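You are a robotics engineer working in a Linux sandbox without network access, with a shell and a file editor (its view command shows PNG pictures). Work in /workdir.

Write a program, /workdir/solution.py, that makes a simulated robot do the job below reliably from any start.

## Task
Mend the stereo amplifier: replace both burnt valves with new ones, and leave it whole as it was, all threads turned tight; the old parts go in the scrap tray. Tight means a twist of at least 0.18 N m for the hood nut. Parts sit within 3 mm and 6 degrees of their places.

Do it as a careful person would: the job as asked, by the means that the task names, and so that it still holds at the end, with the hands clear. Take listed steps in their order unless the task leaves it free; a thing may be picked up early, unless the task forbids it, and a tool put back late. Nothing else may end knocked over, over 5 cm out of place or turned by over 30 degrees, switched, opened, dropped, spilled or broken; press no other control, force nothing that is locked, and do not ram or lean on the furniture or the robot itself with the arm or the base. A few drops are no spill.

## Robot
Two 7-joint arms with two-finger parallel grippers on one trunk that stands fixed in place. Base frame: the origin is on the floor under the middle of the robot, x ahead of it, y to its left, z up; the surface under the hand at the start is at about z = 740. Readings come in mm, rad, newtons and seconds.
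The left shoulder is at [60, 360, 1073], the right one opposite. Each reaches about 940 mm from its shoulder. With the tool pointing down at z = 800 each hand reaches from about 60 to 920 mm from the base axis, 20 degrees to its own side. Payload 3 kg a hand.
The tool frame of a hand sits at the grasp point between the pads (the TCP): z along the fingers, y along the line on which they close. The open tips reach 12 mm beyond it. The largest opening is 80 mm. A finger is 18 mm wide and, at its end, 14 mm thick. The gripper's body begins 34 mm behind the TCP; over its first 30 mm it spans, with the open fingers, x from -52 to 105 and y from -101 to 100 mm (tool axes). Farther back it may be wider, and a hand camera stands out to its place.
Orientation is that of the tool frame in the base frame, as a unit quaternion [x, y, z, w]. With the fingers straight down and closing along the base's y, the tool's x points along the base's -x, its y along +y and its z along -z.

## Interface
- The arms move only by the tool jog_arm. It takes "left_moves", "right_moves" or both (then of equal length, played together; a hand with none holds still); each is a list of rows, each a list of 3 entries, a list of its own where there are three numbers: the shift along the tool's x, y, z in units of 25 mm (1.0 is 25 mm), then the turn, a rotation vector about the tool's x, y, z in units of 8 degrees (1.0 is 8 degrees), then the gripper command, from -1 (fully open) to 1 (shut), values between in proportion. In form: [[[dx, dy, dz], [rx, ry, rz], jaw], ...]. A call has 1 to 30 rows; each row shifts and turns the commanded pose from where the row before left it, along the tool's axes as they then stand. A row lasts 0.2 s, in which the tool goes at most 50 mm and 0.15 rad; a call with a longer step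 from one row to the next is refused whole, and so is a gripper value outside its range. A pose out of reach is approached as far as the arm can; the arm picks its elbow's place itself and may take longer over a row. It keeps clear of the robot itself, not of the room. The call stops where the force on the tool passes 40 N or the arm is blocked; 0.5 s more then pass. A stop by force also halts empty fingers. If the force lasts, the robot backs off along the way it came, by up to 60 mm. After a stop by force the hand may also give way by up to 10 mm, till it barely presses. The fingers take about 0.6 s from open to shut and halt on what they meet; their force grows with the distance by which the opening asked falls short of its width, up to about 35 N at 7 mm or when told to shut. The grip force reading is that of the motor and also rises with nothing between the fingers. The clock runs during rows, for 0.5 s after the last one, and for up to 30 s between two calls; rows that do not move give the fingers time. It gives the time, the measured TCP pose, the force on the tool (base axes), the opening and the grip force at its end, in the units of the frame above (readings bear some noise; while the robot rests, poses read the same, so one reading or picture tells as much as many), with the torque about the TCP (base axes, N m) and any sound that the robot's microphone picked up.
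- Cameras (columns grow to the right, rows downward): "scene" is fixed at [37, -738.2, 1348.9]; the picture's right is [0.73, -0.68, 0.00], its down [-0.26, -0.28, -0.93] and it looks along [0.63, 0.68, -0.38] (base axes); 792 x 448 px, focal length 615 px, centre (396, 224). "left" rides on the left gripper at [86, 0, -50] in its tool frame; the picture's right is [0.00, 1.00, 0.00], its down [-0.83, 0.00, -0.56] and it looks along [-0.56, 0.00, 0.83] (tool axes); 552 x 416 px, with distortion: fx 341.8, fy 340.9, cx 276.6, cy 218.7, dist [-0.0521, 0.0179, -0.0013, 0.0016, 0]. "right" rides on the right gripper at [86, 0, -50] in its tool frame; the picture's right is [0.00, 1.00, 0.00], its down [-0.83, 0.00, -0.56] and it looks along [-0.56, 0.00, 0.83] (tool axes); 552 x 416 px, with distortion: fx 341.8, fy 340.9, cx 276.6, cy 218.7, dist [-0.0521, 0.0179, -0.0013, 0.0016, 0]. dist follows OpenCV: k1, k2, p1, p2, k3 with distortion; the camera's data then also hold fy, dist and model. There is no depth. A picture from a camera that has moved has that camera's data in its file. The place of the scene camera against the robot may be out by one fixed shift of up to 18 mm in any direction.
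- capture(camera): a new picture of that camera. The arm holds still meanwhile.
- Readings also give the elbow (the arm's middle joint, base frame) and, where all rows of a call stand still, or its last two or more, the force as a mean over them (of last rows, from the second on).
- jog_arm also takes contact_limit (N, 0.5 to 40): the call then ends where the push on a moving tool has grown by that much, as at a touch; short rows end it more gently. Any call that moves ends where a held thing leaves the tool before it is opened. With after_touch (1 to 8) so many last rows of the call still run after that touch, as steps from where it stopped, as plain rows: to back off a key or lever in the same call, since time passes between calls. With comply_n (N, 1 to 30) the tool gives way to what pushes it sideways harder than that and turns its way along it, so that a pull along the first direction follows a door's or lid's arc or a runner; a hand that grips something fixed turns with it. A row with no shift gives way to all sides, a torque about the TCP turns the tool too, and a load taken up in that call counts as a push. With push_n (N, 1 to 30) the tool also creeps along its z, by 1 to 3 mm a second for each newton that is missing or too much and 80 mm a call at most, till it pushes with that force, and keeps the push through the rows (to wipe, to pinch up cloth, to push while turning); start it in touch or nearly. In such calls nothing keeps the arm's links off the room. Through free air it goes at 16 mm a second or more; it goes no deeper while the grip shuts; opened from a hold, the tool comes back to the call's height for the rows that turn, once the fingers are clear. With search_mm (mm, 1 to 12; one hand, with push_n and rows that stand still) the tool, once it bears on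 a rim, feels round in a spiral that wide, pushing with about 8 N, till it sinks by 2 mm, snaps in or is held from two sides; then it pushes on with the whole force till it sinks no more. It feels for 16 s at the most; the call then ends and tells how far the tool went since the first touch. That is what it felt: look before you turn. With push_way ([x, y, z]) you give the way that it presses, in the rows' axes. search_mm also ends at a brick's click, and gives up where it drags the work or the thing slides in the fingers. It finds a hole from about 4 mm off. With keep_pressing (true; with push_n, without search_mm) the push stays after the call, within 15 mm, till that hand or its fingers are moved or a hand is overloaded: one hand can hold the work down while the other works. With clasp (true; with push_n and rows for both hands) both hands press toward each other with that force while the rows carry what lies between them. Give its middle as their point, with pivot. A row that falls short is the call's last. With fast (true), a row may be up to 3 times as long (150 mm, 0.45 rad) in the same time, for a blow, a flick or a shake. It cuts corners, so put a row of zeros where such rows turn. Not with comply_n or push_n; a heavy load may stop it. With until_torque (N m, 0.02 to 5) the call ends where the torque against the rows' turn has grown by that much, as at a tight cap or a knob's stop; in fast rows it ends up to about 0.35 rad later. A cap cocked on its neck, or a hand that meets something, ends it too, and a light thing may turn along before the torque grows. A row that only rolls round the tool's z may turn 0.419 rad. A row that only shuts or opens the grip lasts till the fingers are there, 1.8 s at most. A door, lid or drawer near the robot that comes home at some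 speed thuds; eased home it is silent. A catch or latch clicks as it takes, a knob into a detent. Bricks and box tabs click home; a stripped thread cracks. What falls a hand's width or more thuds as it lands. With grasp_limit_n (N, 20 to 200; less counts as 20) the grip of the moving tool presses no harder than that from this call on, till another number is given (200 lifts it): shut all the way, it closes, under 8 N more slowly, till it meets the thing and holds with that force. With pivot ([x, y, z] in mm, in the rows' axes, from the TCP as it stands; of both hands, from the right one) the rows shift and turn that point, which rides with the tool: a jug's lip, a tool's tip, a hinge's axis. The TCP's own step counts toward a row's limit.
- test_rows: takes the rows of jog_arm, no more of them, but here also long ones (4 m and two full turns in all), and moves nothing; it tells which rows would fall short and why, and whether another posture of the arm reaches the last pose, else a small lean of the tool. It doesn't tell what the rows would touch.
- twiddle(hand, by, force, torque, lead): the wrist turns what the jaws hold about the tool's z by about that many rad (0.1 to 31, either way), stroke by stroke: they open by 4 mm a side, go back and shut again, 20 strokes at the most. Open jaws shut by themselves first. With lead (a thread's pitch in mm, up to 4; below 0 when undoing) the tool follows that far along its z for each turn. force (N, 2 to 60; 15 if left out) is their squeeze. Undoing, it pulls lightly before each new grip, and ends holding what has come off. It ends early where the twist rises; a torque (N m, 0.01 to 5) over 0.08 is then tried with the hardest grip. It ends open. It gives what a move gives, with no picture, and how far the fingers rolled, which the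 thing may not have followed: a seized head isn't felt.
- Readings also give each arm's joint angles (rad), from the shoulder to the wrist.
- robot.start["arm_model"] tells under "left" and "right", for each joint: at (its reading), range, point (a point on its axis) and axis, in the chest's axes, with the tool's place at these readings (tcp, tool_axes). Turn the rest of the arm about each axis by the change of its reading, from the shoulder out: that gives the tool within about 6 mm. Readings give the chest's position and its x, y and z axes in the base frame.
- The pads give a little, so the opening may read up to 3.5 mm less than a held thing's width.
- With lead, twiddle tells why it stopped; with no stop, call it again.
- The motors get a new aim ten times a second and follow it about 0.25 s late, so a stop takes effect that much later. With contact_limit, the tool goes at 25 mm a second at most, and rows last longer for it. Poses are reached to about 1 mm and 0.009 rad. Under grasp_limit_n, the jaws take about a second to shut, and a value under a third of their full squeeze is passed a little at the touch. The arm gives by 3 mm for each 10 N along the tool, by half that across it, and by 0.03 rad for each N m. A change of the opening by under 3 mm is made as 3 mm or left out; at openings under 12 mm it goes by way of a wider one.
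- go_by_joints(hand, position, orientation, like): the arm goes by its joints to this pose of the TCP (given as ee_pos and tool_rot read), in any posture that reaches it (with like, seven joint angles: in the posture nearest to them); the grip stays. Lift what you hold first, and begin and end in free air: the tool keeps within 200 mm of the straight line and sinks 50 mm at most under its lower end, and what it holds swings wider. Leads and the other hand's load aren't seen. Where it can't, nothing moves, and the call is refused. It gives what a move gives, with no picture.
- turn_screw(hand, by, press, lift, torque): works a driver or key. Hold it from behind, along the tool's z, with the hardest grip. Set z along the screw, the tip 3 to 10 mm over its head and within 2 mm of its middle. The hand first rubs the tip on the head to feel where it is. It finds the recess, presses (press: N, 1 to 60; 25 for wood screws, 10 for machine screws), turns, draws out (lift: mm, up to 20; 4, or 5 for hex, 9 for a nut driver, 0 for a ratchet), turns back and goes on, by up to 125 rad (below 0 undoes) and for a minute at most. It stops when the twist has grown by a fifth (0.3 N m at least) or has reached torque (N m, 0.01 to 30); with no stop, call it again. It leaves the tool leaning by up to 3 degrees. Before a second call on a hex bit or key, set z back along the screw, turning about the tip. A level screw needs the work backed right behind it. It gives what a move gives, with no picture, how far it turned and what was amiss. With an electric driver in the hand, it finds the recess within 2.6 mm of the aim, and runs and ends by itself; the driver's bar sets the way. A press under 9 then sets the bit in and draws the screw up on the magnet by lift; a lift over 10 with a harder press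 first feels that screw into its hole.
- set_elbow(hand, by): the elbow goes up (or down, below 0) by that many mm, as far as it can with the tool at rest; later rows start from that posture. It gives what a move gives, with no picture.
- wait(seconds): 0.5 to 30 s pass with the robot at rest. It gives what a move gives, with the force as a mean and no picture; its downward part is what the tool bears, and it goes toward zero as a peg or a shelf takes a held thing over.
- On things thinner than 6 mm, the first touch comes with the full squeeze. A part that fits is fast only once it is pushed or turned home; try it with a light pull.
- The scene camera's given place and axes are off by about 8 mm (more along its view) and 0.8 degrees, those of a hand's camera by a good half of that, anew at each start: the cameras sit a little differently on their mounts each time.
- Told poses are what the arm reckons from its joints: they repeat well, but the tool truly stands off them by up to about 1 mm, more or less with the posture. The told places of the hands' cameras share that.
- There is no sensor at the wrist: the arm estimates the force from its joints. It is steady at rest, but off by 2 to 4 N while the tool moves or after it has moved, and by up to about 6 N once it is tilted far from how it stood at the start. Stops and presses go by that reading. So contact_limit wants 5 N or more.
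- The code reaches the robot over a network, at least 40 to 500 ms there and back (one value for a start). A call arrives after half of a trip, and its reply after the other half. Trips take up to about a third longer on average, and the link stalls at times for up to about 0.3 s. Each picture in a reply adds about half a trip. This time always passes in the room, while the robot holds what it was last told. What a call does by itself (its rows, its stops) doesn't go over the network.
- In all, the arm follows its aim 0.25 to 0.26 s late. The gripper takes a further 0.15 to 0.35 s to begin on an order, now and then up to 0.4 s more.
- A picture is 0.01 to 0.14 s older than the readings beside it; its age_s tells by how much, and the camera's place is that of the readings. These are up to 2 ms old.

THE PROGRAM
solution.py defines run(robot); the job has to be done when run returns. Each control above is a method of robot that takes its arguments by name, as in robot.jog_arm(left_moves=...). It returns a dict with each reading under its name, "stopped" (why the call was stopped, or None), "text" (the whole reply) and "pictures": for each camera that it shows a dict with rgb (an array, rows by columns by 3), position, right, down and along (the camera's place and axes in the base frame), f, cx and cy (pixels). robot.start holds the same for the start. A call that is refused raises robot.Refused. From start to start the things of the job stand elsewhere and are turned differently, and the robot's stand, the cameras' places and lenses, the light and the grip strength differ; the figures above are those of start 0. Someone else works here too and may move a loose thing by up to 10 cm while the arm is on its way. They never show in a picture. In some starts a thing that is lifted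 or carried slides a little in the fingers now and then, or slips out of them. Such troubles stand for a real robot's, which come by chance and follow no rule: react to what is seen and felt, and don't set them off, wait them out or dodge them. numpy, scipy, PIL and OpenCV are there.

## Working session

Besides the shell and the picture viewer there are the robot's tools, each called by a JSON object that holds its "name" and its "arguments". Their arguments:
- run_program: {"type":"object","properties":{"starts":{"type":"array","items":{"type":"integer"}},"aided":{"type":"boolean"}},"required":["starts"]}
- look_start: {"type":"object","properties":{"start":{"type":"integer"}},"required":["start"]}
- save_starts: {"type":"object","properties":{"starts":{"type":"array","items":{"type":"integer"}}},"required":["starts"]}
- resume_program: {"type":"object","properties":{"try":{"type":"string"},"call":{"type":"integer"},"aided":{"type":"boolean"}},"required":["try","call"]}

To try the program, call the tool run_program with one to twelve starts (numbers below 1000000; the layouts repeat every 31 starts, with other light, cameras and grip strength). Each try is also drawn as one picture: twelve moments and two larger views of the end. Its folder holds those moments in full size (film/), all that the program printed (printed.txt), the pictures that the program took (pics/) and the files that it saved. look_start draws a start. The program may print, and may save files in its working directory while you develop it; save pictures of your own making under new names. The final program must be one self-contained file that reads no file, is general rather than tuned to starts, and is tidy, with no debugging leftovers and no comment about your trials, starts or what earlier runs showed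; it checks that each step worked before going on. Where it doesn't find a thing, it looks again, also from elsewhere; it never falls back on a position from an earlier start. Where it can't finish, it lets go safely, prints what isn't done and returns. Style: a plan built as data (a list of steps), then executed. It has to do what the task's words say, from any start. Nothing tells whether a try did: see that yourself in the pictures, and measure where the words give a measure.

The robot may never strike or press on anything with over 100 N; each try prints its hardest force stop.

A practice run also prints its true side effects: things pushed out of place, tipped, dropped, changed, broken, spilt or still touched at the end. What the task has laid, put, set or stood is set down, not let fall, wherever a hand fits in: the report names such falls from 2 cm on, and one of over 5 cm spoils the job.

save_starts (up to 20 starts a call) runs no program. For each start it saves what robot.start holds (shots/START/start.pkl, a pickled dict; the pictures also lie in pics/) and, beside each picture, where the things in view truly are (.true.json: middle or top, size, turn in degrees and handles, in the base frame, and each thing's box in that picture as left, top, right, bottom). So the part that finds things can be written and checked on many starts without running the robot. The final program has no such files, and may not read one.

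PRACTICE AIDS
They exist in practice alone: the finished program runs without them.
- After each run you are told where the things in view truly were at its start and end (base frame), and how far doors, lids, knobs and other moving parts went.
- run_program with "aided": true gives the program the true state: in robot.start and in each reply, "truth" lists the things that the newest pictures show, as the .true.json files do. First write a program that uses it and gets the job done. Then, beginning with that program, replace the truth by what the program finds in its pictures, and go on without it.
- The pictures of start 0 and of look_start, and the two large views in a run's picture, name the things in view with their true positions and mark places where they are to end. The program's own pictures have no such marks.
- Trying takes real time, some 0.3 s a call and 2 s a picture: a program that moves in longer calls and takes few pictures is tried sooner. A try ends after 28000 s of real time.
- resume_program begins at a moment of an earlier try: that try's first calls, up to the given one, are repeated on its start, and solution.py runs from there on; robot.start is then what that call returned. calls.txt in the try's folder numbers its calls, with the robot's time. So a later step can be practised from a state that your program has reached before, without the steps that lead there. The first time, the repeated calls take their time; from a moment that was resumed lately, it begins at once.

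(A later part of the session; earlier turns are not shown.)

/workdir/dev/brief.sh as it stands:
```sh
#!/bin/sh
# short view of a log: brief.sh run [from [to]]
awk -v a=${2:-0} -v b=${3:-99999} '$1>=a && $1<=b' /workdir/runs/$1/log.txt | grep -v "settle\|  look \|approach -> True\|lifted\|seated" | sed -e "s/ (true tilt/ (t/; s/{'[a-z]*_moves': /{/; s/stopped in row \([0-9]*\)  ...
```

```bash
cd /workdir; grep -h maxrss runs/029_*/log.txt | awk '{printf $3" "}'; echo; W=190 dev/brief.sh 029_start142 560 | grep -v "test_rows\|seen amp" | tail -32; echo; for r in runs/029_* runs/026_start{93,96,103,105,113}; do echo $r $(grep "twiddle" $r/log.txt | grep -v "'by': -" | sed 's/.*torque.: 0.3} \(\[[^]]*\]\) F \(\[[^]]*\]\).* \([0-9.]*\)$/\1 F\2 \3/' | tr -s ' ') $(grep "seen hood" $r/log.txt | tail -1 | sed 's/.*ERR//'| cut -c1-60); done
```

```text
372 359 352 357 362 355 362 352 361 365 363 353 
 618.9 seen hood [ 397.4 -775.7 758.8] tilt 0.0 yaw -44.5 ERR [0.4 1.3 0.8] (t 0 yaw -135.0) moved 0.4 mm 0.0 deg
 623.3 #258 jog_arm {10, 'contact_limit': 8} [ 397.1 -777.7 762.3] F [-0.5 0.6 0.6] w 65.5 | None | 
 624.8 shut on 43.9
 626.4 hover right [ 499.6 -424. 874.4] cost 2.6
 633.5 seen hood [ 499.7 -424.4 887.3] tilt 0.1 yaw -44.9 ERR [0.7 0.6 0.3] (t 0 yaw -135.0) moved 0.5 mm 0.2 deg
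 634.9 hover -> [-0.2 -1.1 -0.7] 0.2 deg
 637.5 #267 jog_arm {9, 'contact_limit': 5} [ 499.6 -426.8 866.3] F [-0.4 0.9 1.2] w 43.9 | @9 TOUCH
 637.5 release hood [ 500.2 -425.9 862.9] tilt 0.1 yaw -44.9 ERR [ 0.2 1.1 -0.1] (t 0 yaw -135.0) w 43.9
 641.5 seen hood [ 500.3 -425.6 863.2] tilt 0.2 yaw -44.9 ERR [0.3 1.4 1.2] (t 0 yaw -135.0) moved 0.5 mm 0.3 deg
 641.5 STEP screw the hood nut on tight #271
 641.5 approach right nut [ 499. -672.9 757.6] tilt 0.0 dir 172 ERR [0. 1.1 1.6] (t 0 yaw 87.0) lean 0 cost 0.2 [0. 0. 7.5]
 648.3 seen nut [ 498.7 -673.7 757.9] tilt 0.0 dir 172 ERR [-0.3 0.3 1.9] (t 0 yaw 87.0) moved 0.9 mm 0.0 deg
 652.9 #278 jog_arm {10, 'contact_limit': 8} [ 497.7 -673.7 763.8] F [-0.5 -0.2 0.7] w 47.9 | None | 
 654.5 shut on 26.1
 656.1 hover right [ 499.6 -424.9 887.4] cost 0.2
 661.8 seen nut [ 499.9 -424.2 910.9] tilt 0.4 dir -133 ERR [-0.1 0.8 0.9] (t 1 yaw 88.0) moved 0.4 mm 0.4 deg
 663.2 hover -> [ 0.5 -1. -0.1] 0.5 deg
 665.2 #287 jog_arm {9, 'contact_limit': 5} [ 499.4 -425.7 901.6] F [-0.5 1. 1.4] w 26.1 | @7 TOUCH
 671.1 #288 jog_arm {5, 'push_n': 8, 'search_mm': 3} [ 498.9 -426. 895.3] F [-0.2 0.4 1.2] w 26.0 | @5 it sank and bears again, or is held from two sides | 
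 712.8 #289 twiddle {'hand': 'right', 'by': 12, 'force': 25, 'lead': np.float64(1.0), 'torque': 0.3} [ 499.7 -424.8 893.6] F [0.5 0.2 0.1] w 40.7 | None | 12.008
 714.5 approach right nut [ 499.3 -425.4 886.7] tilt 0.1 dir -130 ERR [0.3 0.6 1.7] (t 0 yaw 128.0) lean 0 cost 0.0 [0. 0. 7.5]
 722.0 seen nut [ 499.2 -425.2 886.4] tilt 0.1 dir -130 ERR [0.2 0.8 1.4] (t 0 yaw 128.0) moved 0.1 mm 0.0 deg
 726.3 #297 jog_arm {10, 'contact_limit': 8} [ 498.6 -425.3 893. ] F [ 0.2 -0.4 0.9] w 47.7 | None | 
 792.1 #298 twiddle {'hand': 'right', 'by': 31, 'force': 25, 'lead': np.float64(1.0), 'torque': 0.3} [ 499.3 -425.4 890.3] F [ 0. 1.3 -0.2] w 40.6 | None | 18.326
 793.9 approach right nut [ 499.2 -425.2 883.5] tilt 0.1 dir -130 ERR [0.2 0.8 1.5] (t 0 yaw 149.0) lean 0 cost 0.0 [0. 0. 7.5]
 801.2 seen nut [ 499.3 -425.4 883.7] tilt 0.1 dir -128 ERR [0.3 0.6 1.7] (t 0 yaw 149.0) moved 0.2 mm 0.0 deg
 805.4 #306 jog_arm {10, 'contact_limit': 8} [ 498.4 -426.8 890.3] F [0. 0.9 0.7] w 47.6 | None | 
 844.7 #307 twiddle {'hand': 'right', 'by': 31, 'force': 25, 'lead': np.float64(1.0), 'torque': 0.3} [ 499. -425.2 889.7] F [-0.2 0.5 1. ] w 40.7 | the twist at the wrist rose to the torque 
 847.6 seen nut [ 499. -424.8 882.8] tilt 1.3 dir 177 ERR [0. 1.2 1.8] (t 0 yaw 66.0) moved 0.8 mm 1.2 deg
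 847.6 STEP take the hands clear #310
 851.0 PRINT The amplifier is mended.
 851.0 maxrss 352

runs/029_start125 [653.6 -98.3 893.4] F[-0.2 -1.9 1.2] 12.008 [653.3 -98.4 890.7] F[-0.3 -1.8 -0.2] 18.675 [653.1 -98. 889.2] F[-1.3 -1.4 1. ] 8.029 [-1.1 -0.3 0.6] (true tilt 0 yaw -90.0) moved 0.2 mm 0.3 d
runs/029_start126 [554.5 1. 894.5] F[-0.6 0.4 -0.1] 12.008 [554.1 2. 890.9] F[0.5 0. 0.3] 18.151 [554.7 1.3 889.6] F[-1. 1.4 0.8] 8.308 [0.3 1.3 0.3] (true tilt 0 yaw -90.0) moved 0.2 mm 0.2 deg
runs/029_start128 [ 603.9 -147.1 894.2] F[ 1.6 0.4 -0.1] 12.008 [ 603.9 -146.7 891.3] F[-0.2 1.6 1.9] 18.85 [ 603.7 -146.9 890.1] F[0.6 0.6 0.7] 6.981 [0.4 1.9 1. ] (true tilt 0 yaw -90.0) moved 0.7 mm 0.3 deg
runs/029_start131 [654.2 -48.5 892.7] F[-2.6 1.5 -1.9] 12.008 [654.7 -48.3 888.5] F[ 0.4 1.6 -1.3] 19.199 [654.4 -48.5 889.3] F[-0.4 -0.5 -0.5] 7.383 [-1.8 -0.5 1.1] (true tilt 0 yaw -90.0) moved 0.7 mm 0.3 d
runs/029_start133 [703.8 1.9 893.1] F[-2. 2.4 0.6] 12.008 [703.8 2.3 890.4] F[-0.4 1.2 -0.3] 18.5 [702.7 2.3 889.5] F[-1.3 3.4 0.1] 8.029 [1.2 0. 0.6] (true tilt 0 yaw -89.0) moved 1.6 mm 1.7 deg
runs/029_start137 [503.5 -47.5 894.6] F[ 0.9 -1.1 0. ] 12.008 [503.2 -46.7 891. ] F[-0.9 -1.2 -0.8] 18.326 [503.4 -46.9 889.6] F[ 0.9 -0.1 -0.5] 8.029 [-0.2 1.1 1.2] (true tilt 0 yaw -90.0) moved 0.7 mm 0.6 d
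runs/029_start140 [454. 2.1 893.9] F[ 1.3 -2. 2.2] 12.008 [453.8 2.3 891.8] F[ 1.3 -0.4 1.6] 18.675 [453.5 2.2 889.7] F[ 0.2 -3. -1.5] 7.767 [ 1.5 -0.7 0.6] (true tilt 0 yaw -90.0) moved 0.3 mm 0.3 d
runs/029_start142 [ 499.7 -424.8 893.6] F[0.5 0.2 0.1] 12.008 [ 499.3 -425.4 890.3] F[ 0. 1.3 -0.2] 18.326 [ 499. -425.2 889.7] F[-0.2 0.5 1. ] 7.749 [0.3 1.4 1.2] (true tilt 0 yaw -135.0) moved 0.5 mm 0.3 deg
runs/029_start146 [654.3 1.9 894.2] F[-0.8 -0.2 0.4] 12.008 [653.7 1.2 891.1] F[-1. -0.5 0.6] 19.199 [653.8 1.7 889.1] F[-1. -0.9 1.7] 7.383 [-1.4 -1. -0.1] (true tilt 0 yaw -90.0) moved 0.9 mm 0.6 d
runs/029_start148 [704.3 51.3 894.4] F[-2.6 0.8 1.6] 12.008 [704.1 51.9 890.8] F[-0.6 -0.2 2.2] 18.675 [704.2 52.3 890. ] F[-0.3 0.5 1.8] 7.313 [-1.3 -0.5 0.7] (true tilt 0 yaw -90.0) moved 0.3 mm 0.4 d
runs/029_start149 [704.2 2. 893.7] F[-0.8 -1.1 0.9] 12.008 [704. 2.4 891.8] F[-0.6 -0.6 0.9] 18.675 [704.5 2.1 889.5] F[-1.1 -1.1 2.1] 7.61 [-0.3 -0.3 1.2] (true tilt 0 yaw -89.0) moved 0.4 mm 0.4 d
runs/029_start154 [ 703.5 -147.5 894.4] F[-1.2 1. 1. ] 12.008 [ 703.6 -148.3 891.2] F[-1.8 -0.4 0.1] 18.151 [ 703.2 -147.4 890.8] F[-3.4 2.1 2.3] 8.133 [ 0.3 -0.3 0.6] (true tilt 0 yaw -90.0) moved 0.3 mm 0.1 d
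runs/026_start93 [753.5 51.9 893.1] F[-0.4 -1.9 -1.7] 12.008 [755.2 52. 890.8] F[ 0.1 -1.3 -1.4] 18.151 [754.5 52.2 890.5] F[-0.3 -2. -2.2] 8.133 [ 0.9 -0.3 0.9] (true tilt 0 yaw -90.0) moved 0.2 mm 0.2 d
runs/026_start96 [604.2 2.1 893.8] F[ 0.4 -2. 0.3] 12.008 [604.3 2.7 889.3] F[ 0.1 -2.1 0.7] 19.373 [603.9 2.4 889.4] F[ 0.1 -0.5 0.4] 7.54 [-0.5 -1.3 0.4] (true tilt 0 yaw -90.0) moved 0.3 mm 0.4 d
runs/026_start103 [704.1 -47.8 893.3] F[0. 3. 0.5] 12.008 [704.1 -48.4 888.9] F[0.8 1.3 1.2] 19.024 [704. -48.1 887.7] F[ 0.1 2.9 -0.5] 7.208 [0.6 0.9 0.8] (true tilt 0 yaw -90.0) moved 0.5 mm 0.7 deg
runs/026_start105 [654.3 51.7 894.4] F[ 2.8 2. -0.8] 12.008 [654. 52.7 890.4] F[ 2.2 1. -2.1] 19.024 [653.4 51.4 889.7] F[ 1.2 1.6 -0.7] 7.784 [-1.2 0.7 0.7] (true tilt 0 yaw -90.0) moved 0.5 mm 0.2 d
runs/026_start113 [753.7 2.2 897. ] F[ 0.6 -0.9 -0.8] 12.008 [753.5 2.9 888.9] F[-1.2 -0.1 -0.1] 17.977 [753.6 2. 890.4] F[-1. -0.2 0.3] 8.133 [-1.3 -0.7 0.5] (true tilt 0 yaw -90.0) moved 0.5 mm 0.4 d
```

```bash
cd /workdir && ls && wc -l parts/*.py && cat dev/mk.sh && ls runs | tail -30
```

```text
dev
parts
parts_020
parts_029
pics
runs
shots
solution.py
start0
v
  143 parts/10_geom.py
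  134 parts/20_shapes.py
   75 parts/25_kinds.py
  234 parts/30_vision.py
  128 parts/40_hand.py
  234 parts/45_plan.py
  280 parts/50_job.py
  401 parts/60_steps.py
 1629 total
#!/bin/sh
cd /workdir
if [ "$1" = final ]; then cat parts/*.py > solution.py; else cat parts/*.py dev/wrap.py > solution.py; fi
if [ -f "$1" ]; then python -c "import pickle;print('_RESUME =',pickle.load(open('$1','rb')))" >> solution.py; fi
if [ -n "$2" ]; then cat "$2" >> solution.py; fi
python -c "exec(open('solution.py').read().replace(\"open('log.txt', 'w')\",'None'))" && wc -l solution.py
025_start17
025_start24
025_start28
025_start6
026_start100
026_start103
026_start105
026_start106
026_start107
026_start109
026_start111
026_start113
026_start93
026_start95
026_start96
026_start98
027_start98
028_start98
029_start125
029_start126
029_start128
029_start131
029_start133
029_start137
029_start140
029_start142
029_start146
029_start148
029_start149
029_start154
```

```bash
cd /workdir && cat parts/10_geom.py parts/20_shapes.py parts/25_kinds.py
```

```text
from collections import namedtuple
from functools import cache, cached_property
from itertools import islice, product

import cv2
import numpy as np
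from scipy.ndimage import maximum_filter1d, minimum_filter
from scipy.spatial.transform import Rotation


# ---------------------------------------------------------------- geometry

X, Y, Z = np.eye(3)
DOWN = np.diag([-1.0, 1.0, -1.0])          # fingers down, closing along y


def vec(*values):
    return np.array(values, float)


def unit(v):
    return v / np.linalg.norm(v, axis=-1, keepdims=True)


def turn(axis, degrees):
    return Rotation.from_rotvec(np.radians(degrees) * np.asarray(axis, float)).as_matrix()


def swing(a, b):
    """Rotation vector of the shortest turn from direction a to direction b."""
    axis = np.cross(a, b)
    size = np.linalg.norm(axis)
    return axis / size * np.arctan2(size, np.dot(a, b)) if size > 1e-9 else np.zeros(3)


class Pose:
    """A place p (mm) and axes R (columns)."""

    def __init__(self, p=(0, 0, 0), R=np.eye(3)):
        self.p, self.R = np.array(p, float), np.array(R, float)

    def __matmul__(self, other):
        return Pose(self.p + self.R @ other.p, self.R @ other.R)

    def __call__(self, points):
        return np.asarray(points, float) @ self.R.T + self.p

    def inverse(self):
        R = np.linalg.inv(self.R)
        return Pose(-R @ self.p, R)

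    def shifted(self, by):
        return Pose(self.p + by, self.R)

    def nudged(self, six):
        """Shifted (mm) and turned (degrees) along its own axes."""
        return self @ Pose(six[:3], cv2.Rodrigues(np.radians(six[3:6]))[0])

    @property
    def yaw(self):
        return np.degrees(np.arctan2(self.R[1, 0], self.R[0, 0]))

    @property
    def axis(self):
        return self.R[:, 2]


def apart(a, b):
    """How far two poses differ, in mm and in degrees."""
    return np.linalg.norm(a.p - b.p), np.degrees(Rotation.from_matrix(a.R.T @ b.R).magnitude())


def swung(pose, p, axis):
    """The pose brought to p, with its z swung the shortest way onto the axis."""
    return Pose(p, cv2.Rodrigues(swing(pose.axis, axis))[0] @ pose.R)


def roll_between(a, b):
    """The roll about the tool's z (rad) that is left when a's z has been swung onto b's."""
    rest = swung(a, a.p, b.axis).R.T @ b.R
    return np.arctan2(rest[1, 0], rest[0, 0])


def sweep(a, b, step, roll=None, turn_step=0.14):
    """Poses on the straight way from a to b, b included; roll picks the way round."""
    tip = swing(a.axis, b.axis)
    roll = roll_between(a, b) if roll is None else roll
    count = max(1, int(np.ceil(max(np.linalg.norm(b.p - a.p) / step,
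                                   np.hypot(np.linalg.norm(tip), roll) / turn_step))))
    return [Pose(a.p + t * (b.p - a.p), cv2.Rodrigues(t * tip)[0] @ a.R @ cv2.Rodrigues(t * roll * Z)[0])
            for t in np.arange(1, count + 1) / count]


class Chain:
    """Kinematics of one arm, for many poses at a time."""

    REST = vec(0, 0.2, 0, 1.9, 0, 1.1, 0)

    def __init__(self, model, chest):
        self.at, self.limits = np.array(model["at"]), np.array(model["range"])
        self.points, self.axes = chest(model["point"]), unit(np.array(model["axis"]) @ chest.R.T)
        self.tool = chest @ Pose(model["tcp"], Rotation.from_matrix(np.array(model["tool_axes"]).T).as_matrix())
        self.shoulder = self.points[0]
        self.neutral, self.play = self.limits[6].mean(), np.ptp(self.limits[6]) / 2       # of the last joint
        self.sense = np.sign(self.axes[6] @ self.tool.axis)      # of the last joint, per roll of the tool
        self.inward = -np.sign(self.axes[5, 1] * self.shoulder[1])       # the forearm bulges on that side of the wrist
        self.cross = [np.cross(np.eye(3), a) for a in self.axes]

    def forward(self, q):
        R, t = np.tile(np.eye(3), (len(q), 1, 1)), np.zeros((len(q), 3))
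        points, axes = [], []
        for point, axis, K, a in zip(self.points, self.axes, self.cross, (q - self.at).T):
            points.append(R @ point + t)
            axes.append(R @ axis)
            R = R @ (np.eye(3) + np.sin(a)[:, None, None] * K + (1 - np.cos(a))[:, None, None] * (K @ K))
            t = points[-1] - R @ point
        return R @ self.tool.p + t, R @ self.tool.R, np.stack(points, 1), np.stack(axes, 1)

    def solve(self, poses):
        """For each pose: joint angles, reachability with room to spare, and points in the middle of the links."""
        p, R = np.array([a.p for a in poses]), np.array([a.R for a in poses])
        rest = np.tile(self.REST, (len(p), 1))
        way = p - 200 * R[:, :, 2] - self.shoulder
        rest[:, 0] = 0.6 * np.arctan2(way[:, 1], way[:, 0]) * self.axes[0, 2]
        q = rest.copy()
        for i in range(30):
            here, axes_here, points, axes = self.forward(q)
            roll = np.arctan2(np.sum(axes_here[:, :, 1] * R[:, :, 0], 1), np.sum(axes_here[:, :, 0] * R[:, :, 0], 1))
            error = np.hstack([(p - here) / 400, np.cross(axes_here[:, :, 2], R[:, :, 2])])
            J = np.concatenate([np.cross(axes, here[:, None] - points) / 400, axes], 2)[:, :6]
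            J[:, :, 3:] -= np.sum(J[:, :, 3:] * axes_here[:, None, :, 2], 2, keepdims=True) * axes_here[:, None, :, 2]
            pull = (rest - q)[:, :6] * vec(0.3, 0, 0.3, 0, 0.1, 0) * (i < 24)
            error_left = error - np.einsum("nij,ni->nj", J, pull)
            push = np.linalg.solve(J.transpose(0, 2, 1) @ J + 2e-3 * np.eye(6), error_left[..., None])
            q[:, :6] = np.clip(q[:, :6] + np.clip((J @ push)[..., 0] + pull, -0.35, 0.35),
                               self.limits[:6, 0] + 0.08, self.limits[:6, 1] - 0.08)
            q[:, 3] = np.maximum(q[:, 3], 0.68)
            q[:, 6] += self.sense * roll
        q[:, 6] = (q[:, 6] - self.neutral + np.pi) % (2 * np.pi) - np.pi + self.neutral
        wrist, forearm, aside = points[:, 5], points[:, 3] - points[:, 5], self.inward * axes[:, 5]
        links = [points[:, 6] - 107 * R[:, :, 2], wrist + 75 * aside, wrist + 0.25 * forearm + 45 * aside]
        links += [wrist + t * forearm for t in (0, 0.25, 0.5, 1)]
        return q, np.linalg.norm(error, axis=1) < 0.004, np.stack(links, 1)


# ---------------------------------------------------------------- shapes
# A kind of thing has solids (for clearance and for what hides what), edges and colour patches.

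def block(x0, x1, y0, y1, z0, z1, corner=0):
    return [(x0 + x1) / 2, (y0 + y1) / 2, (z0 + z1) / 2, abs(x1 - x0) / 2, abs(y1 - y0) / 2, abs(z1 - z0) / 2, corner]


def rod(r, z0, z1, x=0, y=0):
    return block(x - r, x + r, y - r, y + r, z0, z1, r)


def skin(solid, spacing):
    """Points on the surface of a solid."""
    middle, half, corner = solid[:3], solid[3:6], solid[6]
    ticks = [np.linspace(-h, h, int(np.ceil(2 * h / spacing)) + 1) for h in half]
    points = np.stack(np.meshgrid(*ticks), -1).reshape(-1, 3)
    points = points[(abs(points) > half - 1e-6).any(1)]
    out = np.sign(points[:, :2]) * np.maximum(abs(points[:, :2]) - half[:2] + corner, 0)
    size = np.linalg.norm(out, axis=1, keepdims=True) + 1e-9
    points[:, :2] -= out * np.maximum(1 - corner / size, 0)
    return points + middle


def marks(points, tangents, face, other, radius=0):
    """Edge marks: place, direction, the normals of the two faces that meet there, and a flank's radius."""
    return np.hstack([np.broadcast_to(a, points.shape) for a in (points, tangents, face, other)]
                     + [np.full((len(points), 1), radius)])


def line(a, b, spacing):
    a, b = vec(*a), vec(*b)
    count = max(1, round(np.linalg.norm(b - a) / spacing))
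    return a + (np.arange(count)[:, None] + 0.5) / count * (b - a)


def circle(r, z, count, x=0, y=0, arc=360):
    angles = np.radians(((np.arange(count) + 0.5) / count - 0.5) * arc)
    return np.c_[x + r * np.cos(angles), y + r * np.sin(angles), np.full(count, z)]


def area(x0, x1, y0, y1, z, spacing):
    return np.vstack([line(p, (p[0], y1, z), spacing) for p in line((x0, y0, z), (x1, y0, z), spacing)])


def ridge(a, b, face, other=None, spacing=5):
    return marks(line(a, b, spacing), unit(vec(*b) - a), face, face if other is None else other)


def frame(x0, x1, y0, y1, z, spacing, inset=2, face=Z):
    """The four sides of a level rectangle."""
    return ([ridge((x, y0 + inset, z), (x, y1 - inset, z), face, side, spacing) for x, side in ((x0, -X), (x1, X))]
            + [ridge((x0 + inset, y, z), (x1 - inset, y, z), face, side, spacing) for y, side in ((y0, -Y), (y1, Y))])


def ring(r, z, face=Z, x=0, y=0, hole=False, count=20):
    out = circle(1, 0, count)
    return marks(circle(r, z, count, x, y), np.cross(Z, out), face, face if hole else out)


def flanks(r, z0, z1, spacing=3):
    """The outline of a turned thing, whose x is taken toward the camera."""
    return [marks(line((0, s * r, z0), (0, s * r, z1), spacing), Z, X, X, r) for s in (1, -1)]


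class Kind:
    def __init__(self, name, solids, edges=(), patches=(), turned=False):
        self.name, self.solids, self.turned = name, np.array(solids, float), turned
        self.edges, self.patches = np.vstack(edges) if edges else None, patches
        self.anchor = patches[0][2].mean(0) * (Z if turned else 1) if patches else np.zeros(3)
        self.low = (self.solids[:, :3] - self.solids[:, 3:6]).min(0)
        self.high = (self.solids[:, :3] + self.solids[:, 3:6]).max(0)

    @cached_property
    def skin(self):
        return np.vstack([skin(s, 4.7 if s[3:6].max() < 13 else 11) for s in self.solids])

    @cached_property
    def spikes(self):
        """Points on top of the thin solids, which might pass between the points of another kind's skin."""
        thin = [skin(s, 6) for s in self.solids if s[3:5].min() < 6]
        return np.vstack([np.zeros((0, 3))] + [p[p[:, 2] > p[:, 2].max() - 1] for p in thin])

    def distance(self, points):
        if len(points) > 4000:
            return np.concatenate([self.distance(part) for part in np.array_split(points, len(points) // 2000)])
        corner = self.solids[:, 6]
        q = abs(points[:, None] - self.solids[:, :3]) - self.solids[:, 3:6]
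        x, y, z = q[..., 0] + corner, q[..., 1] + corner, q[..., 2]
        flat = np.hypot(np.maximum(x, 0), np.maximum(y, 0)) + np.minimum(np.maximum(x, y), 0) - corner
        return (np.hypot(np.maximum(flat, 0), np.maximum(z, 0)) + np.minimum(np.maximum(flat, z), 0)).min(1)

    def pierced(self, starts, ends):
        """Which of the straight lines pass through one of the solids."""
        way = ends - starts + 1e-9
        sides = [(self.solids[:, :3] + s * (self.solids[:, 3:6] - 0.3) - starts[:, None]) / way[:, None] for s in (-1, 1)]
        enter, leave = np.maximum(np.minimum(*sides).max(2), 0), np.minimum(np.maximum(*sides).min(2), 1)
        ray, box = np.nonzero(enter < leave)
        shares = np.linspace(enter[ray, box], leave[ray, box], 7)[1:-1, :, None]
        inside = self.distance((starts[ray] + shares * way[ray]).reshape(-1, 3)) < -0.3
        return np.isin(np.arange(len(starts)), ray[inside.reshape(5, -1).any(0)])


class Thing:
    def __init__(self, kind, pose=None):
        self.kind, self.pose, self.known = kind, pose, pose is not None
        self.glimpse = 0, None                   # the merit and the pose of the best sight so far, however doubtful

    def off(self, goal):
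        """How far it is from the goal, in mm and in degrees."""
        return apart(self.pose, swung(self.pose, goal.p, goal.axis) if self.kind.turned else goal)


def gap(points, things, most=30.0):
    """Distance of each point from the nearest of the things, up to the most that matters."""
    gaps = np.full(points.shape[:-1], most)
    for thing in things:
        local = (points - thing.pose.p) @ thing.pose.R
        near = ((local > thing.kind.low - most) & (local < thing.kind.high + most)).all(-1)
        gaps[near] = np.minimum(gaps[near], thing.kind.distance(local[near]))
    return gaps


def placed(points, poses):
    """The points as each of the poses carries them."""
    return np.array([a.p for a in poses])[:, None] + points @ np.array([a.R.T for a in poses])


def tops(points, things):
    """The free level surfaces of upright things, over and under the points."""
    heights = {t.pose.p[2] + solid[2] + solid[5] for t in things for solid in t.kind.solids}
    spots = np.vstack([points * (1, 1, 0) + height * Z for height in heights])
    return spots[(gap(spots - Z, things, 1.0) < 0) & (gap(spots + 2 * Z, things, 1.0) > 0)]


@cache
def gripper(opening):
    half = opening / 2
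    fingers = [block(-x, x, s * (half + y0), s * (half + y1), z0, z1) for s in (1, -1)
               for x, y0, y1, z0, z1 in ((6.5, 0, 14, 9, 12), (9, 0, 14, -8, 9), (9, 5, 20, -15, -8), (9, 9, 26, -34, -15))]
    body = [block(-21, 21, -101, 101, -48, -34, 8), block(-30, 30, -101, 101, -108, -48, 20),
            block(-52, -28, -16, 16, -80, -47), block(73, 108, -14, 14, -86, -50), block(30, 73, -6, 6, -99, -72),
            rod(46, -165, -108), block(-30, 30, 0, 88, -145, -108, 25)]
    edges = [ridge((xa, s * (half + ya), za), (xb, s * (half + yb), zb), X, spacing=1.2) for s in (1, -1)
             for (xa, ya, za), (xb, yb, zb) in (((9, 9.3, -5), (9, 9.3, 8)), ((9, 14.2, -4), (9, 14.2, 8)),
                                                ((6.1, 3, 11.8), (6.1, 12, 11.8)), ((7, 7.9, -6.1), (-6, 7.9, -6.1)),
                                                ((-9, 1, -5.4), (-9, 7, -5.4)))]
    return Kind("gripper", fingers + body, edges)


def valve(name, *patches):
    out = circle(1, 0, 3, arc=100) @ turn(Y, 90).T
    tip = marks(3.7 * out - 40.3 * Z, np.cross(X, out), X, X)
    edges = (flanks(16, -29, -11) + flanks(3.85, -40, -31) + flanks(14.3, -7, 29, 6)
             + [ring(15.9, -30, -Z), ring(15.6, -10, Z), tip])
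    return Kind(name, [rod(4, -44, -30), rod(16, -30, -10), rod(14, -10, 38), rod(9, 38, 44)], edges,
                [*patches, ("dark", 0.25, line((2, 0, -43), (2, 0, -35), 3), None)], turned=True)


def front(r, *heights):
    """Points on the side of a turned thing that faces the camera."""
    return np.vstack([circle(r, z, 4, arc=130) for z in heights])


def beside(r, z0, z1):
    return np.vstack([line((0, s * r, z0), (0, s * r, z1), 6) for s in (1, -1)])


NEW = valve("new valve", ("cream", 1, front(16, -26, -20, -14), X),
            ("cream", -0.6, np.vstack([beside(21, -28, -12), front(14, 0)]), None))
BURNT = valve("burnt valve", ("soot", 1, front(14, -4, 6, 16, 26), X), ("soot", -0.6, beside(20, -6, 30), None),
              ("brown", 0.6, front(16, -25, -15), X), ("pale", 0.4, circle(6, 41, 5), None))
NUT = Kind("nut", [rod(13.3, -3, 8), rod(9, -8, -3)],
           flanks(13, -2, 7) + flanks(9, -7.5, -3.5, 2)
           + [ring(13.1, 8), ring(13.1, -3, -Z), ring(9, -8, -Z), ring(3, 8, hole=True), ring(2.9, -8, -Z, hole=True)],
           [("brass", 1, np.vstack([circle(8, 8, 8), circle(6, -8, 8), circle(13, 2, 4, arc=120)]), None),
            ("brass", -0.7, circle(21, 0, 2), None)], turned=True)
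HOOD = Kind("hood", [block(-22, 22, -66, 66, -3, 0), block(-22, -19, -66, 66, -21, 0), block(19, 22, -66, 66, -21, 0)],
            frame(-22, 22, -66, 66, 0, 4) + [ring(r, 0, y=y, hole=True) for r, y in ((14.15, -42), (3.5, 0), (14.15, 42))]
            + [ridge((s * 22, -64, -21), (s * 22, 64, -21), s * X, -Z, 6) for s in (1, -1)],
            [("steel", 1, np.vstack([area(-20, 20, y, y + 8, 0, 8) for y in (-65, -25, 17, 57)]), None)])
AMP = Kind("amplifier",
           [block(-50, 120, -130, 130, 0, 48), block(-64, -50, -90, 2, 12, 36), rod(5.5, 48, 122), rod(3, 122, 138),
            rod(18, 48, 56, y=-42), rod(18, 48, 56, y=42), rod(15, 48, 101, 87, -4),
            block(57, 113, 38, 112, 48, 111), block(59, 111, -105, -46, 48, 99)],
           frame(-50.2, 119.5, -129.3, 129.3, 47.7, 8, 8) + frame(72, 98, 38.5, 112, 111.3, 8)
           + frame(72, 98, -104.7, -46, 98.7, 8)
           + [ring(r, 56, y=y, hole=r < 5) for r in (18, 4.35) for y in (-42, 42)]
           + [ring(13, 100.3, x=87, y=-4), ring(5.5, 122, count=10)],
           [("green", 1, np.vstack([area(-48, -25, -125, 125, 48, 22)] + [area(-25, 55, s * 75, s * 125, 48, 22) for s in (1, -1)]
                                   + [area(25, 55, -75, 75, 48, 22)]), Z),
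            ("green", -1, np.vstack(frame(-70, 140, -150, 150, 35, 30))[:, :3], None),
            ("green", -0.5, np.vstack([area(66, 104, 45, 105, 100, 15), area(66, 104, -100, -50, 90, 15)]), None),
            ("green", -0.3, area(-20, 20, -64, 64, 125, 15), None)])
TRAY = Kind("tray", [block(-60, 60, -75, 75, 0, 4)] + [block(s * 57, s * 60, -75, 75, 0, 35) for s in (1, -1)]
            + [block(-60, 60, s * 72, s * 75, 0, 35) for s in (1, -1)], frame(-57, 57, -72, 72, 35.2, 6, 10),
            [("red", 1, area(-60, 60, -75, 75, 25, 20), Z), ("red", -1, np.vstack(frame(-72, 72, -87, 87, 20, 20))[:, :3], None)])
HOLDER = Kind("holder", [block(-24, 24, -50, 50, 0, 20)],
              frame(-24, 24, -50, 50, 20, 5) + [ring(4.3, 20, y=y, hole=True, count=10) for y in (-28, 28)],
              [("wood", 1, area(-24, 24, -50, 50, 20, 14), Z),
               ("wood", -1, np.vstack(frame(-34, 34, -60, 60, 12, 15))[:, :3], None)])
BENCH = Kind("bench", [block(-150, 150, -400, 400, -8, 0), block(-207, 595, -480, 530, -60, -8)],
             frame(-150, 150, -400, 400, 0, 15),
             [("grey", 1, np.vstack(frame(-135, 135, -385, 385, 0, 40))[:, :3], Z),
              ("wood", 1, np.vstack(frame(-168, 168, -418, 418, -8, 40))[:, :3], Z)])
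SIDE_WALL = Kind("wall", [block(-65, 650, 526, 600, -8, 1200)])             # these two in the bench's frame
BACK = Kind("back of the bench", [block(370, 650, -480, 530, -8, 330)])
IDLE_ARM = Kind("idle arm", [block(-120, 120, -120, 120, -420, 20, 60)])
```

```bash
cd /workdir && cat parts/60_steps.py
```

```text
# ---------------------------------------------------------------- handling things

# Degrees from upright at which a kind may be let go on the mat, the best first; it then settles by itself.
TILTS = {NEW: (92, 70, 50), BURNT: (92, 70, 50), NUT: (0, 15, 30, 90, 105, 180), HOOD: (0,)}


class Job(Workshop):
    first_views = ()                         # the pictures from which the bench is placed

    def plan(self, thing, goals, rank, limit=25, hands=None, without=()):
        """The cheapest way for either hand to bring the thing to a goal; or None."""
        plans = [plan_move(hand, thing, goals, grasps(thing.kind, rank), self.obstacles(hand, thing, *without), limit)
                 for hand in hands or self.hands]
        return min(filter(None, plans), key=lambda plan: plan.cost + 0.7 * plan.hand.parked, default=None)

    def free_places(self, thing, tilt, *without):
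        return free_places(thing, self.bench, self.around(thing, *without), [h.chain.shoulder for h in self.hands], tilt)

    def able_hands(self, thing, *without):
        """The hands that could get some grip on the thing, if those others were not there."""
        return [hand for hand in self.hands if self.plan(thing, [(thing.pose, 0)], MAKESHIFT, 25, [hand], without)]

    def plan_relay(self, thing, goals, *without):
        """A move to a place on the mat from which the thing can be taken on to a goal; or None."""
        hands = self.able_hands(thing, *without)
        places = self.free_places(thing, TILTS[thing.kind][0], *without) if hands else []
        for rank in (USUAL, FIRM):
            plans = []
            for hand in hands:
                near = [(a, cost) for a, cost in places if np.linalg.norm((a.p - hand.chain.shoulder)[:2]) < 790]
                halts = [halt for h in self.hands
                         for halt in plan_halts(h, thing.kind, near, goals, rank, self.obstacles(h, thing, *without))]
                plans.append(self.plan(thing, halts, MAKESHIFT, 25, [hand], without))
            if any(plans):
                return min(filter(None, plans), key=lambda plan: plan.cost)
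        return None

    def plan_shift(self, thing):
        """A move to any other place on the mat; or None."""
        hands = self.able_hands(thing)
        for tilt in TILTS[thing.kind] if hands else ():
            elsewhere = [(a, cost) for a, cost in self.free_places(thing, tilt) if thing.off(a)[0] > 100]
            plan = self.plan(thing, elsewhere, MAKESHIFT, 25, hands)
            if plan:
                return plan
        return None

    def approach(self, hand, thing, pick):
        """Looks at the thing from close by and sets the fingers round it; False if it has moved too far for that."""
        self.calibrate(hand)
        grasp, things = pick.goal.inverse() @ pick.tool, self.obstacles(hand, thing)
        width, was = pick.grasp.width, thing.pose
        self.travel(hand, pick.tool @ Pose(-STAND_OFF * Z))
        hand.grip(width + 22)
        view, fitted = hand.look(), thing in self.fitted.values()
        if fitted:
            self.track(self.amp, [view], STEADY)
        if not self.track(thing, [view], SEATED if fitted else RESTING):
            thing.known = False
            return False
        tool = thing.pose @ grasp
        room = {play: clearance([tool, tool @ Pose(-15 * Z)], things, width + play).min() for play in (22, 14, 9, 5)}
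        if thing.off(was)[0] > 8 or thing.off(was)[1] > 8 or room[5] < -0.7:
            return False
        hand.opening = width + next((play for play in room if room[play] > min(3, room[5] - 0.5)), 5)
        hand.follow([tool @ Pose(-STAND_OFF * Z)] * 3)
        hand.move(tool, 6, contact_limit=8)
        if apart(hand.pose, tool)[0] > 4:
            hand.snags.append(tool)
            self.back_off(hand, -hand.aim.axis)
            raise Trouble(f"the hand met something on its way to the {thing.kind.name}")
        return True

    def lift(self, hand, thing, width):
        """Shuts the fingers on the thing and lifts it."""
        hand.grip(0)
        if not width - 4.5 < hand.width < width + 5:
            hand.grip(width + 10)
            self.back_off(hand, -hand.aim.axis)
            raise Trouble(f"the fingers did not close on the {thing.kind.name}")
        held = hand.pose.inverse() @ thing.pose
        held = swung(held, held.p * (1, 0, 1), unit(held.axis * (1, 0, 1)))
        hand.load, hand.hold = thing, Grasp(held.inverse(), hand.width, 0)
        self.unseat(thing)
        self.back_off(hand, Z, LIFT)

    def take(self, thing, plan):
        """Picks the thing up as planned; False if it turns out to lie otherwise."""
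        if self.approach(plan.hand, thing, plan.pick):
            self.lift(plan.hand, thing, plan.pick.grasp.width)
        return plan.hand.load is thing

    def move_over(self, thing, plan):
        """Moves the thing to another place on the mat, if there is a plan for that; tells whether there is."""
        if plan and self.take(thing, plan):
            self.lay_down(plan.hand, plan.place)
        return bool(plan)

    def loose_parts(self):
        return [t for t in (self.nut, self.hood, *self.new) if t.known and t not in self.fitted.values()]

    def rearrange(self, thing, goals):
        """Makes one move toward a better grip on the thing: of itself, or of a part that is in the way."""
        others = [t for t in self.loose_parts() if t is not thing]
        return (self.move_over(thing, self.plan_relay(thing, goals))
                or any(self.plan_relay(thing, goals, t) and self.move_over(t, self.plan_shift(t)) for t in others)
                or self.move_over(thing, self.plan_shift(thing))
                or any(self.able_hands(thing, t) and self.move_over(t, self.plan_shift(t)) for t in others))

    def fetch(self, thing, goals, rank=FIRM):
        """Gets the thing into a hand, in a grip that suits one of the goals; gives the hand and that stance."""
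        for _ in range(8):
            if not thing.known:
                self.find(thing)
            plan = self.plan(thing, goals(), rank, 6 if thing.kind is NEW else 25)
            if plan and self.take(thing, plan):
                return plan.hand, plan.place
            if not (plan or self.rearrange(thing, goals())):
                break
        thing.known = thing in self.fitted.values()
        raise Trouble(f"no grip on the {thing.kind.name} was found")

    def hover(self, hand, place, height, base=None):
        """Holds the load over its goal and looks at both; gives the tool's pose that puts it there."""
        thing, goal = hand.load, place.goal
        self.travel(hand, place.tool.shifted(height * Z))
        view = hand.look()
        if self.track(thing, [view], IN_HAND * (0.25 if thing is self.nut else 1, 1, 1, 1, 1, 1), hand.pose):
            hand.hold = hand.hold._replace(tool=thing.pose.inverse() @ hand.pose)
        elif base is self.amp:
            raise Trouble(f"the {thing.kind.name} is not clearly seen in the hand")
        if base:
            was = base.pose
            if not self.track(base, [view], STEADY):
                base.known = False
                raise Trouble(f"the {base.kind.name} is not where it was")
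            goal = base.pose @ was.inverse() @ goal
        tool = (swung(thing.pose, goal.p, goal.axis) if thing.kind.turned else goal) @ hand.hold.tool
        if apart(tool, place.tool)[1] > 20 or clearance([tool], self.obstacles(hand), hand.width)[0] < -2:
            raise Trouble(f"the {thing.kind.name} has slid too far in the fingers")
        hand.move(tool.shifted(height * Z), 10)
        return tool

    def release(self, hand):
        """Opens the fingers as far as there is room, and draws them back."""
        width, things = hand.width, self.obstacles(hand)
        hand.let_go(width + next((play for play in (16, 10) if clearance([hand.aim], things, width + play)[0] > 2), 6))
        self.back_off(hand, -hand.aim.axis)

    def lay_down(self, hand, place, base=None):
        """Lowers the load till it touches, and lets go."""
        thing = hand.load
        tool = self.hover(hand, place, LIFT, base)
        hand.move(tool.shifted(30 * Z), 10)
        for _ in range(2):                     # the force reading is noisy, so an early touch is felt for twice
            hand.move(tool.shifted(-5 * Z), 3, contact_limit=5)
            if hand.pose.p[2] < tool.p[2] + 12:
                break
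        else:
            self.back_off(hand, Z)
            self.review(place.goal.p)
            raise Trouble(f"something is in the way of the {thing.kind.name}")
        hand.move(hand.pose.shifted(0.5 * Z), 3)
        self.release(hand)
        thing.known = False
        if not base:
            view = hand.look()
            thing.known = self.track(thing, [view], RESTING) or self.spot(thing, [view], thing.pose.p, 70)

    def review(self, point):
        """Looks over a part of the mat and notes where the loose things there are now."""
        views = self.views_over(point)
        for thing in (self.tray, self.holder, self.hood, self.nut, *self.new, *self.burnt.values()):
            loose = thing not in self.fitted.values() and all(hand.load is not thing for hand in self.hands)
            if loose and views and (not thing.known or np.linalg.norm(thing.pose.p - point) < 130):
                if not (thing.known and self.track(thing, views, STEADY)):
                    self.spot(thing, views, point, 190)

    def set_aside(self, hand):
        """Puts down what the hand holds: a burnt valve in the tray, anything else on the mat."""
        thing = hand.load
        if thing.kind is BURNT:
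            if not self.tray.known:
                self.find(self.tray)
            for place in stances(hand, BURNT, tray_places(self.tray, self.around()), [hand.hold], self.obstacles(hand)):
                return self.lay_down(hand, place, self.tray)
        for tilt in TILTS[thing.kind]:
            for place in stances(hand, thing.kind, self.free_places(thing, tilt), [hand.hold], self.obstacles(hand)):
                return self.lay_down(hand, place)
        raise Trouble(f"there is no place to put the {thing.kind.name}")

    def free_hands(self):
        for hand in self.hands:
            hand.aim = hand.pose
            if hand.load:
                hand.move(hand.aim.shifted(15 * Z), 8)
                self.set_aside(hand)
            elif hand.width < 20:
                hand.grip(40)

    def over(self, thing, base):
        return gap(vec(*thing.pose.p[:2], base.pose.p[2] + 1)[None], [base])[0] < 0

    def tidy_up(self):
        """Frees the hands, finds what has gone astray, and takes fallen parts off the amplifier and out of the tray."""
        self.free_hands()
        for thing in self.things:
            if thing.pose and not thing.known and thing is not self.holder:
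                self.find(thing)
        for thing in self.loose_parts():
            if any(self.over(thing, base) for base in (self.amp, self.tray) if base.known):
                self.move_over(thing, self.plan_shift(thing))

    # ------------------------------------------------------------ the steps of the job

    def find_amplifier(self):
        if self.first_views:
            self.withdraw()
            views = [View(self.robot.capture(camera="scene")["pictures"]["scene"])]
            views += self.views_of(self.hands[1], vec(620, -50, MAT_HEIGHT + 48), 420, 1)
        else:
            pictures = self.robot.start["pictures"]
            views = [View(pictures["scene"])] + [View(pictures[h.name], h.mount, h.width) for h in self.hands]
        self.first_views = views
        poses = search(AMP, views, area(200, 1000, -800, 800, MAT_HEIGHT + 48, 12), UPRIGHT, HABITS[AMP].jitter)
        if not poses:
            raise Trouble("the amplifier is nowhere to be seen")
        self.amp.pose, self.amp.known = poses[0], True
        for name, part in self.fitted.items():
            part.pose, part.known = self.seat(name), True
        self.find_bench(views)
        self.calibrate(self.nearest_hands(self.amp.pose((0, 100, 0)))[0])

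    def find_bench(self, views):
        middles = self.amp.pose(area(-100, 130, -260, 260, 0, 10))
        self.bench.pose = hone(BENCH, views, middles, np.tile(self.amp.pose.R, (len(middles), 1, 1)),
                               vec(6, 6, 0, 0, 0, 0.5))[0]
        self.bench.known = True

    def survey(self, side):
        """Looks over one end of the mat for the loose things."""
        point = self.bench.pose((0, 260 * side, 10))
        views = self.views_over(point)
        self.find_bench(self.first_views + views)
        self.first_views += views
        for thing in (self.tray, self.holder, *self.new):
            if not thing.known:
                self.spot(thing, views, point, 190)

    def check_loose_things(self):
        self.first_views = ()
        for thing in (self.tray, *self.new):
            if not thing.known:
                self.find(thing)

    def at_nut(self):
        """Sets the fingers round the nut on its post; gives the hand, or None if the nut was not there."""
        plan = self.plan(self.nut, [(self.nut.pose, 0)], USUAL)
        if not plan:
            raise Trouble("the nut is out of reach")
        if self.approach(plan.hand, self.nut, plan.pick):
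            return plan.hand
        self.find(self.nut)
        return None

    def unscrew_nut(self):
        for _ in range(8):
            if self.nut not in self.fitted.values():
                return
            hand = self.at_nut()
            if hand and "come off" in hand.twiddle(self.nut, -31):
                self.nut.pose = Pose(hand.pose((0, 0, 7.5)))
                self.lift(hand, self.nut, 26)
                self.set_aside(hand)
            elif hand:
                self.back_off(hand, Z)
        raise Trouble("the nut does not come off")

    def take_off_hood(self):
        if self.hood in self.fitted.values():
            self.lay_down(*self.fetch(self.hood, lambda: self.free_places(self.hood, 0)))

    def scrap(self, socket):
        valve = self.burnt[socket]
        for _ in range(3):
            if valve not in self.fitted.values():
                self.review(self.tray.pose((0, 0, 20)))
            for thing in (self.tray, valve):
                if not thing.known:
                    self.find(thing)
            if self.over(valve, self.tray) and valve.pose.p[2] < self.tray.pose.p[2] + 45:
                return
            self.lay_down(*self.fetch(valve, lambda: tray_places(self.tray, self.around(valve))), self.tray)
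        raise Trouble("the burnt valve is not in the tray")

    def check_seat(self, hand, thing, name):
        """Looks whether the thing that was just let go sits in its seat."""
        seat_, self.fitted[name] = self.seat(name), thing
        thing.known = self.track(thing, [hand.look()], np.full(6, 2.0))
        if not thing.known or abs(thing.pose.p[2] - seat_.p[2]) > 3 or max(thing.off(seat_) / vec(5, 6)) > 1:
            self.unseat(thing)
            raise Trouble(f"the {thing.kind.name} does not sit in its place")
        thing.pose = seat_

    def plug_in(self, socket):
        spare = [valve for valve in self.new if valve not in self.fitted.values()]
        def goals():
            return [(self.seat(socket), 0)]
        def effort(valve):
            plan = valve.known and (self.plan(valve, goals(), FIRM, 6) or self.plan_relay(valve, goals()))
            return plan.cost if plan else np.inf
        valve = min(spare, key=effort) if len(spare) > 1 else spare[0]
        hand, place = self.fetch(valve, goals)
        for _ in range(3):
            tool = self.hover(hand, place, 28, self.amp)
            hand.move(tool.shifted(15 * Z), 4, contact_limit=6)
            hand.press(22, 4)
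            if "snap" in hand.reply.get("heard", "") or valve.off(self.seat(socket))[0] < 3:
                self.release(hand)
                return self.check_seat(hand, valve, socket)
            hand.move(tool.shifted(28 * Z), 6)
            place = place._replace(goal=self.seat(socket), tool=tool)
        hand.snags.append(place.tool)
        raise Trouble("the valve does not go into its socket")

    def lower_on_post(self, thing, name, rest):
        """Brings the thing down over the post till it stands that far above its seat; gives the hand, still shut."""
        hand, place = self.fetch(thing, lambda: [(self.seat(name).shifted(rest * Z), 0)], USUAL)
        for _ in range(3):
            tool = self.hover(hand, place, 24, self.amp)
            hand.move(tool.shifted(-3 * Z), 3, contact_limit=5)
            if hand.pose.p[2] > tool.p[2] + 3:
                hand.press(8, 3)
            if hand.pose.p[2] < tool.p[2] + 3:
                return hand
            hand.move(tool.shifted(24 * Z), 6)
            place = place._replace(goal=self.seat(name).shifted(rest * Z), tool=tool)
        raise Trouble(f"the {thing.kind.name} does not go over the post")

    def put_on_hood(self):
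        hand = self.lower_on_post(self.hood, "hood", 0)
        self.release(hand)
        self.check_seat(hand, self.hood, "hood")

    def screw_on_nut(self):
        for _ in range(6):
            if self.nut in self.fitted.values():
                hand, by = self.at_nut(), 31
            else:
                hand, by = self.lower_on_post(self.nut, "hood nut", 6), 12
                self.fitted["hood nut"] = self.nut
            if hand:
                stopped = hand.twiddle(self.nut, by, torque=0.3)
                self.back_off(hand, Z)
                if "torque asked" in stopped:
                    return self.check_seat(hand, self.nut, "hood nut")
        raise Trouble("the nut does not get tight")

    def withdraw(self):
        for hand in sorted(self.hands, key=lambda hand: hand.parked):
            self.park(hand)


PLAN = [("find the amplifier", Job.find_amplifier),
        ("look over the left end of the mat", Job.survey, 1),
        ("look over the right end of the mat", Job.survey, -1),
        ("find the scrap tray and the new valves", Job.check_loose_things),
        ("unscrew the hood nut and set it aside", Job.unscrew_nut),
        ("take off the hood and set it aside", Job.take_off_hood),
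        ("put the right burnt valve in the scrap tray", Job.scrap, "right socket"),
        ("put the left burnt valve in the scrap tray", Job.scrap, "left socket"),
        ("plug a new valve into the right socket", Job.plug_in, "right socket"),
        ("plug a new valve into the left socket", Job.plug_in, "left socket"),
        ("put the hood back on", Job.put_on_hood),
        ("screw the hood nut on tight", Job.screw_on_nut),
        ("take the hands clear", Job.withdraw)]
ATTEMPTS = 5


def attempt(job, what, *actions):
    """Does the actions, and all of them anew after each mishap; tells whether they got done."""
    for _ in range(ATTEMPTS):
        try:
            for action, *args in actions:
                action(job, *args)
            return True
        except (Trouble, job.robot.Refused) as trouble:
            print(f"While trying to {what}: {trouble}.")
    return False


def run(robot):
    job = Job(robot)
    for n, (what, *action) in enumerate(PLAN):
        if not attempt(job, what, [Job.tidy_up], action):
            attempt(job, "let go and take the hands clear", [Job.free_hands], [Job.withdraw])
            print("Not done: " + "; ".join(what for what, *_ in PLAN[n:]) + ".")
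            return
    print("The amplifier is mended.")
```

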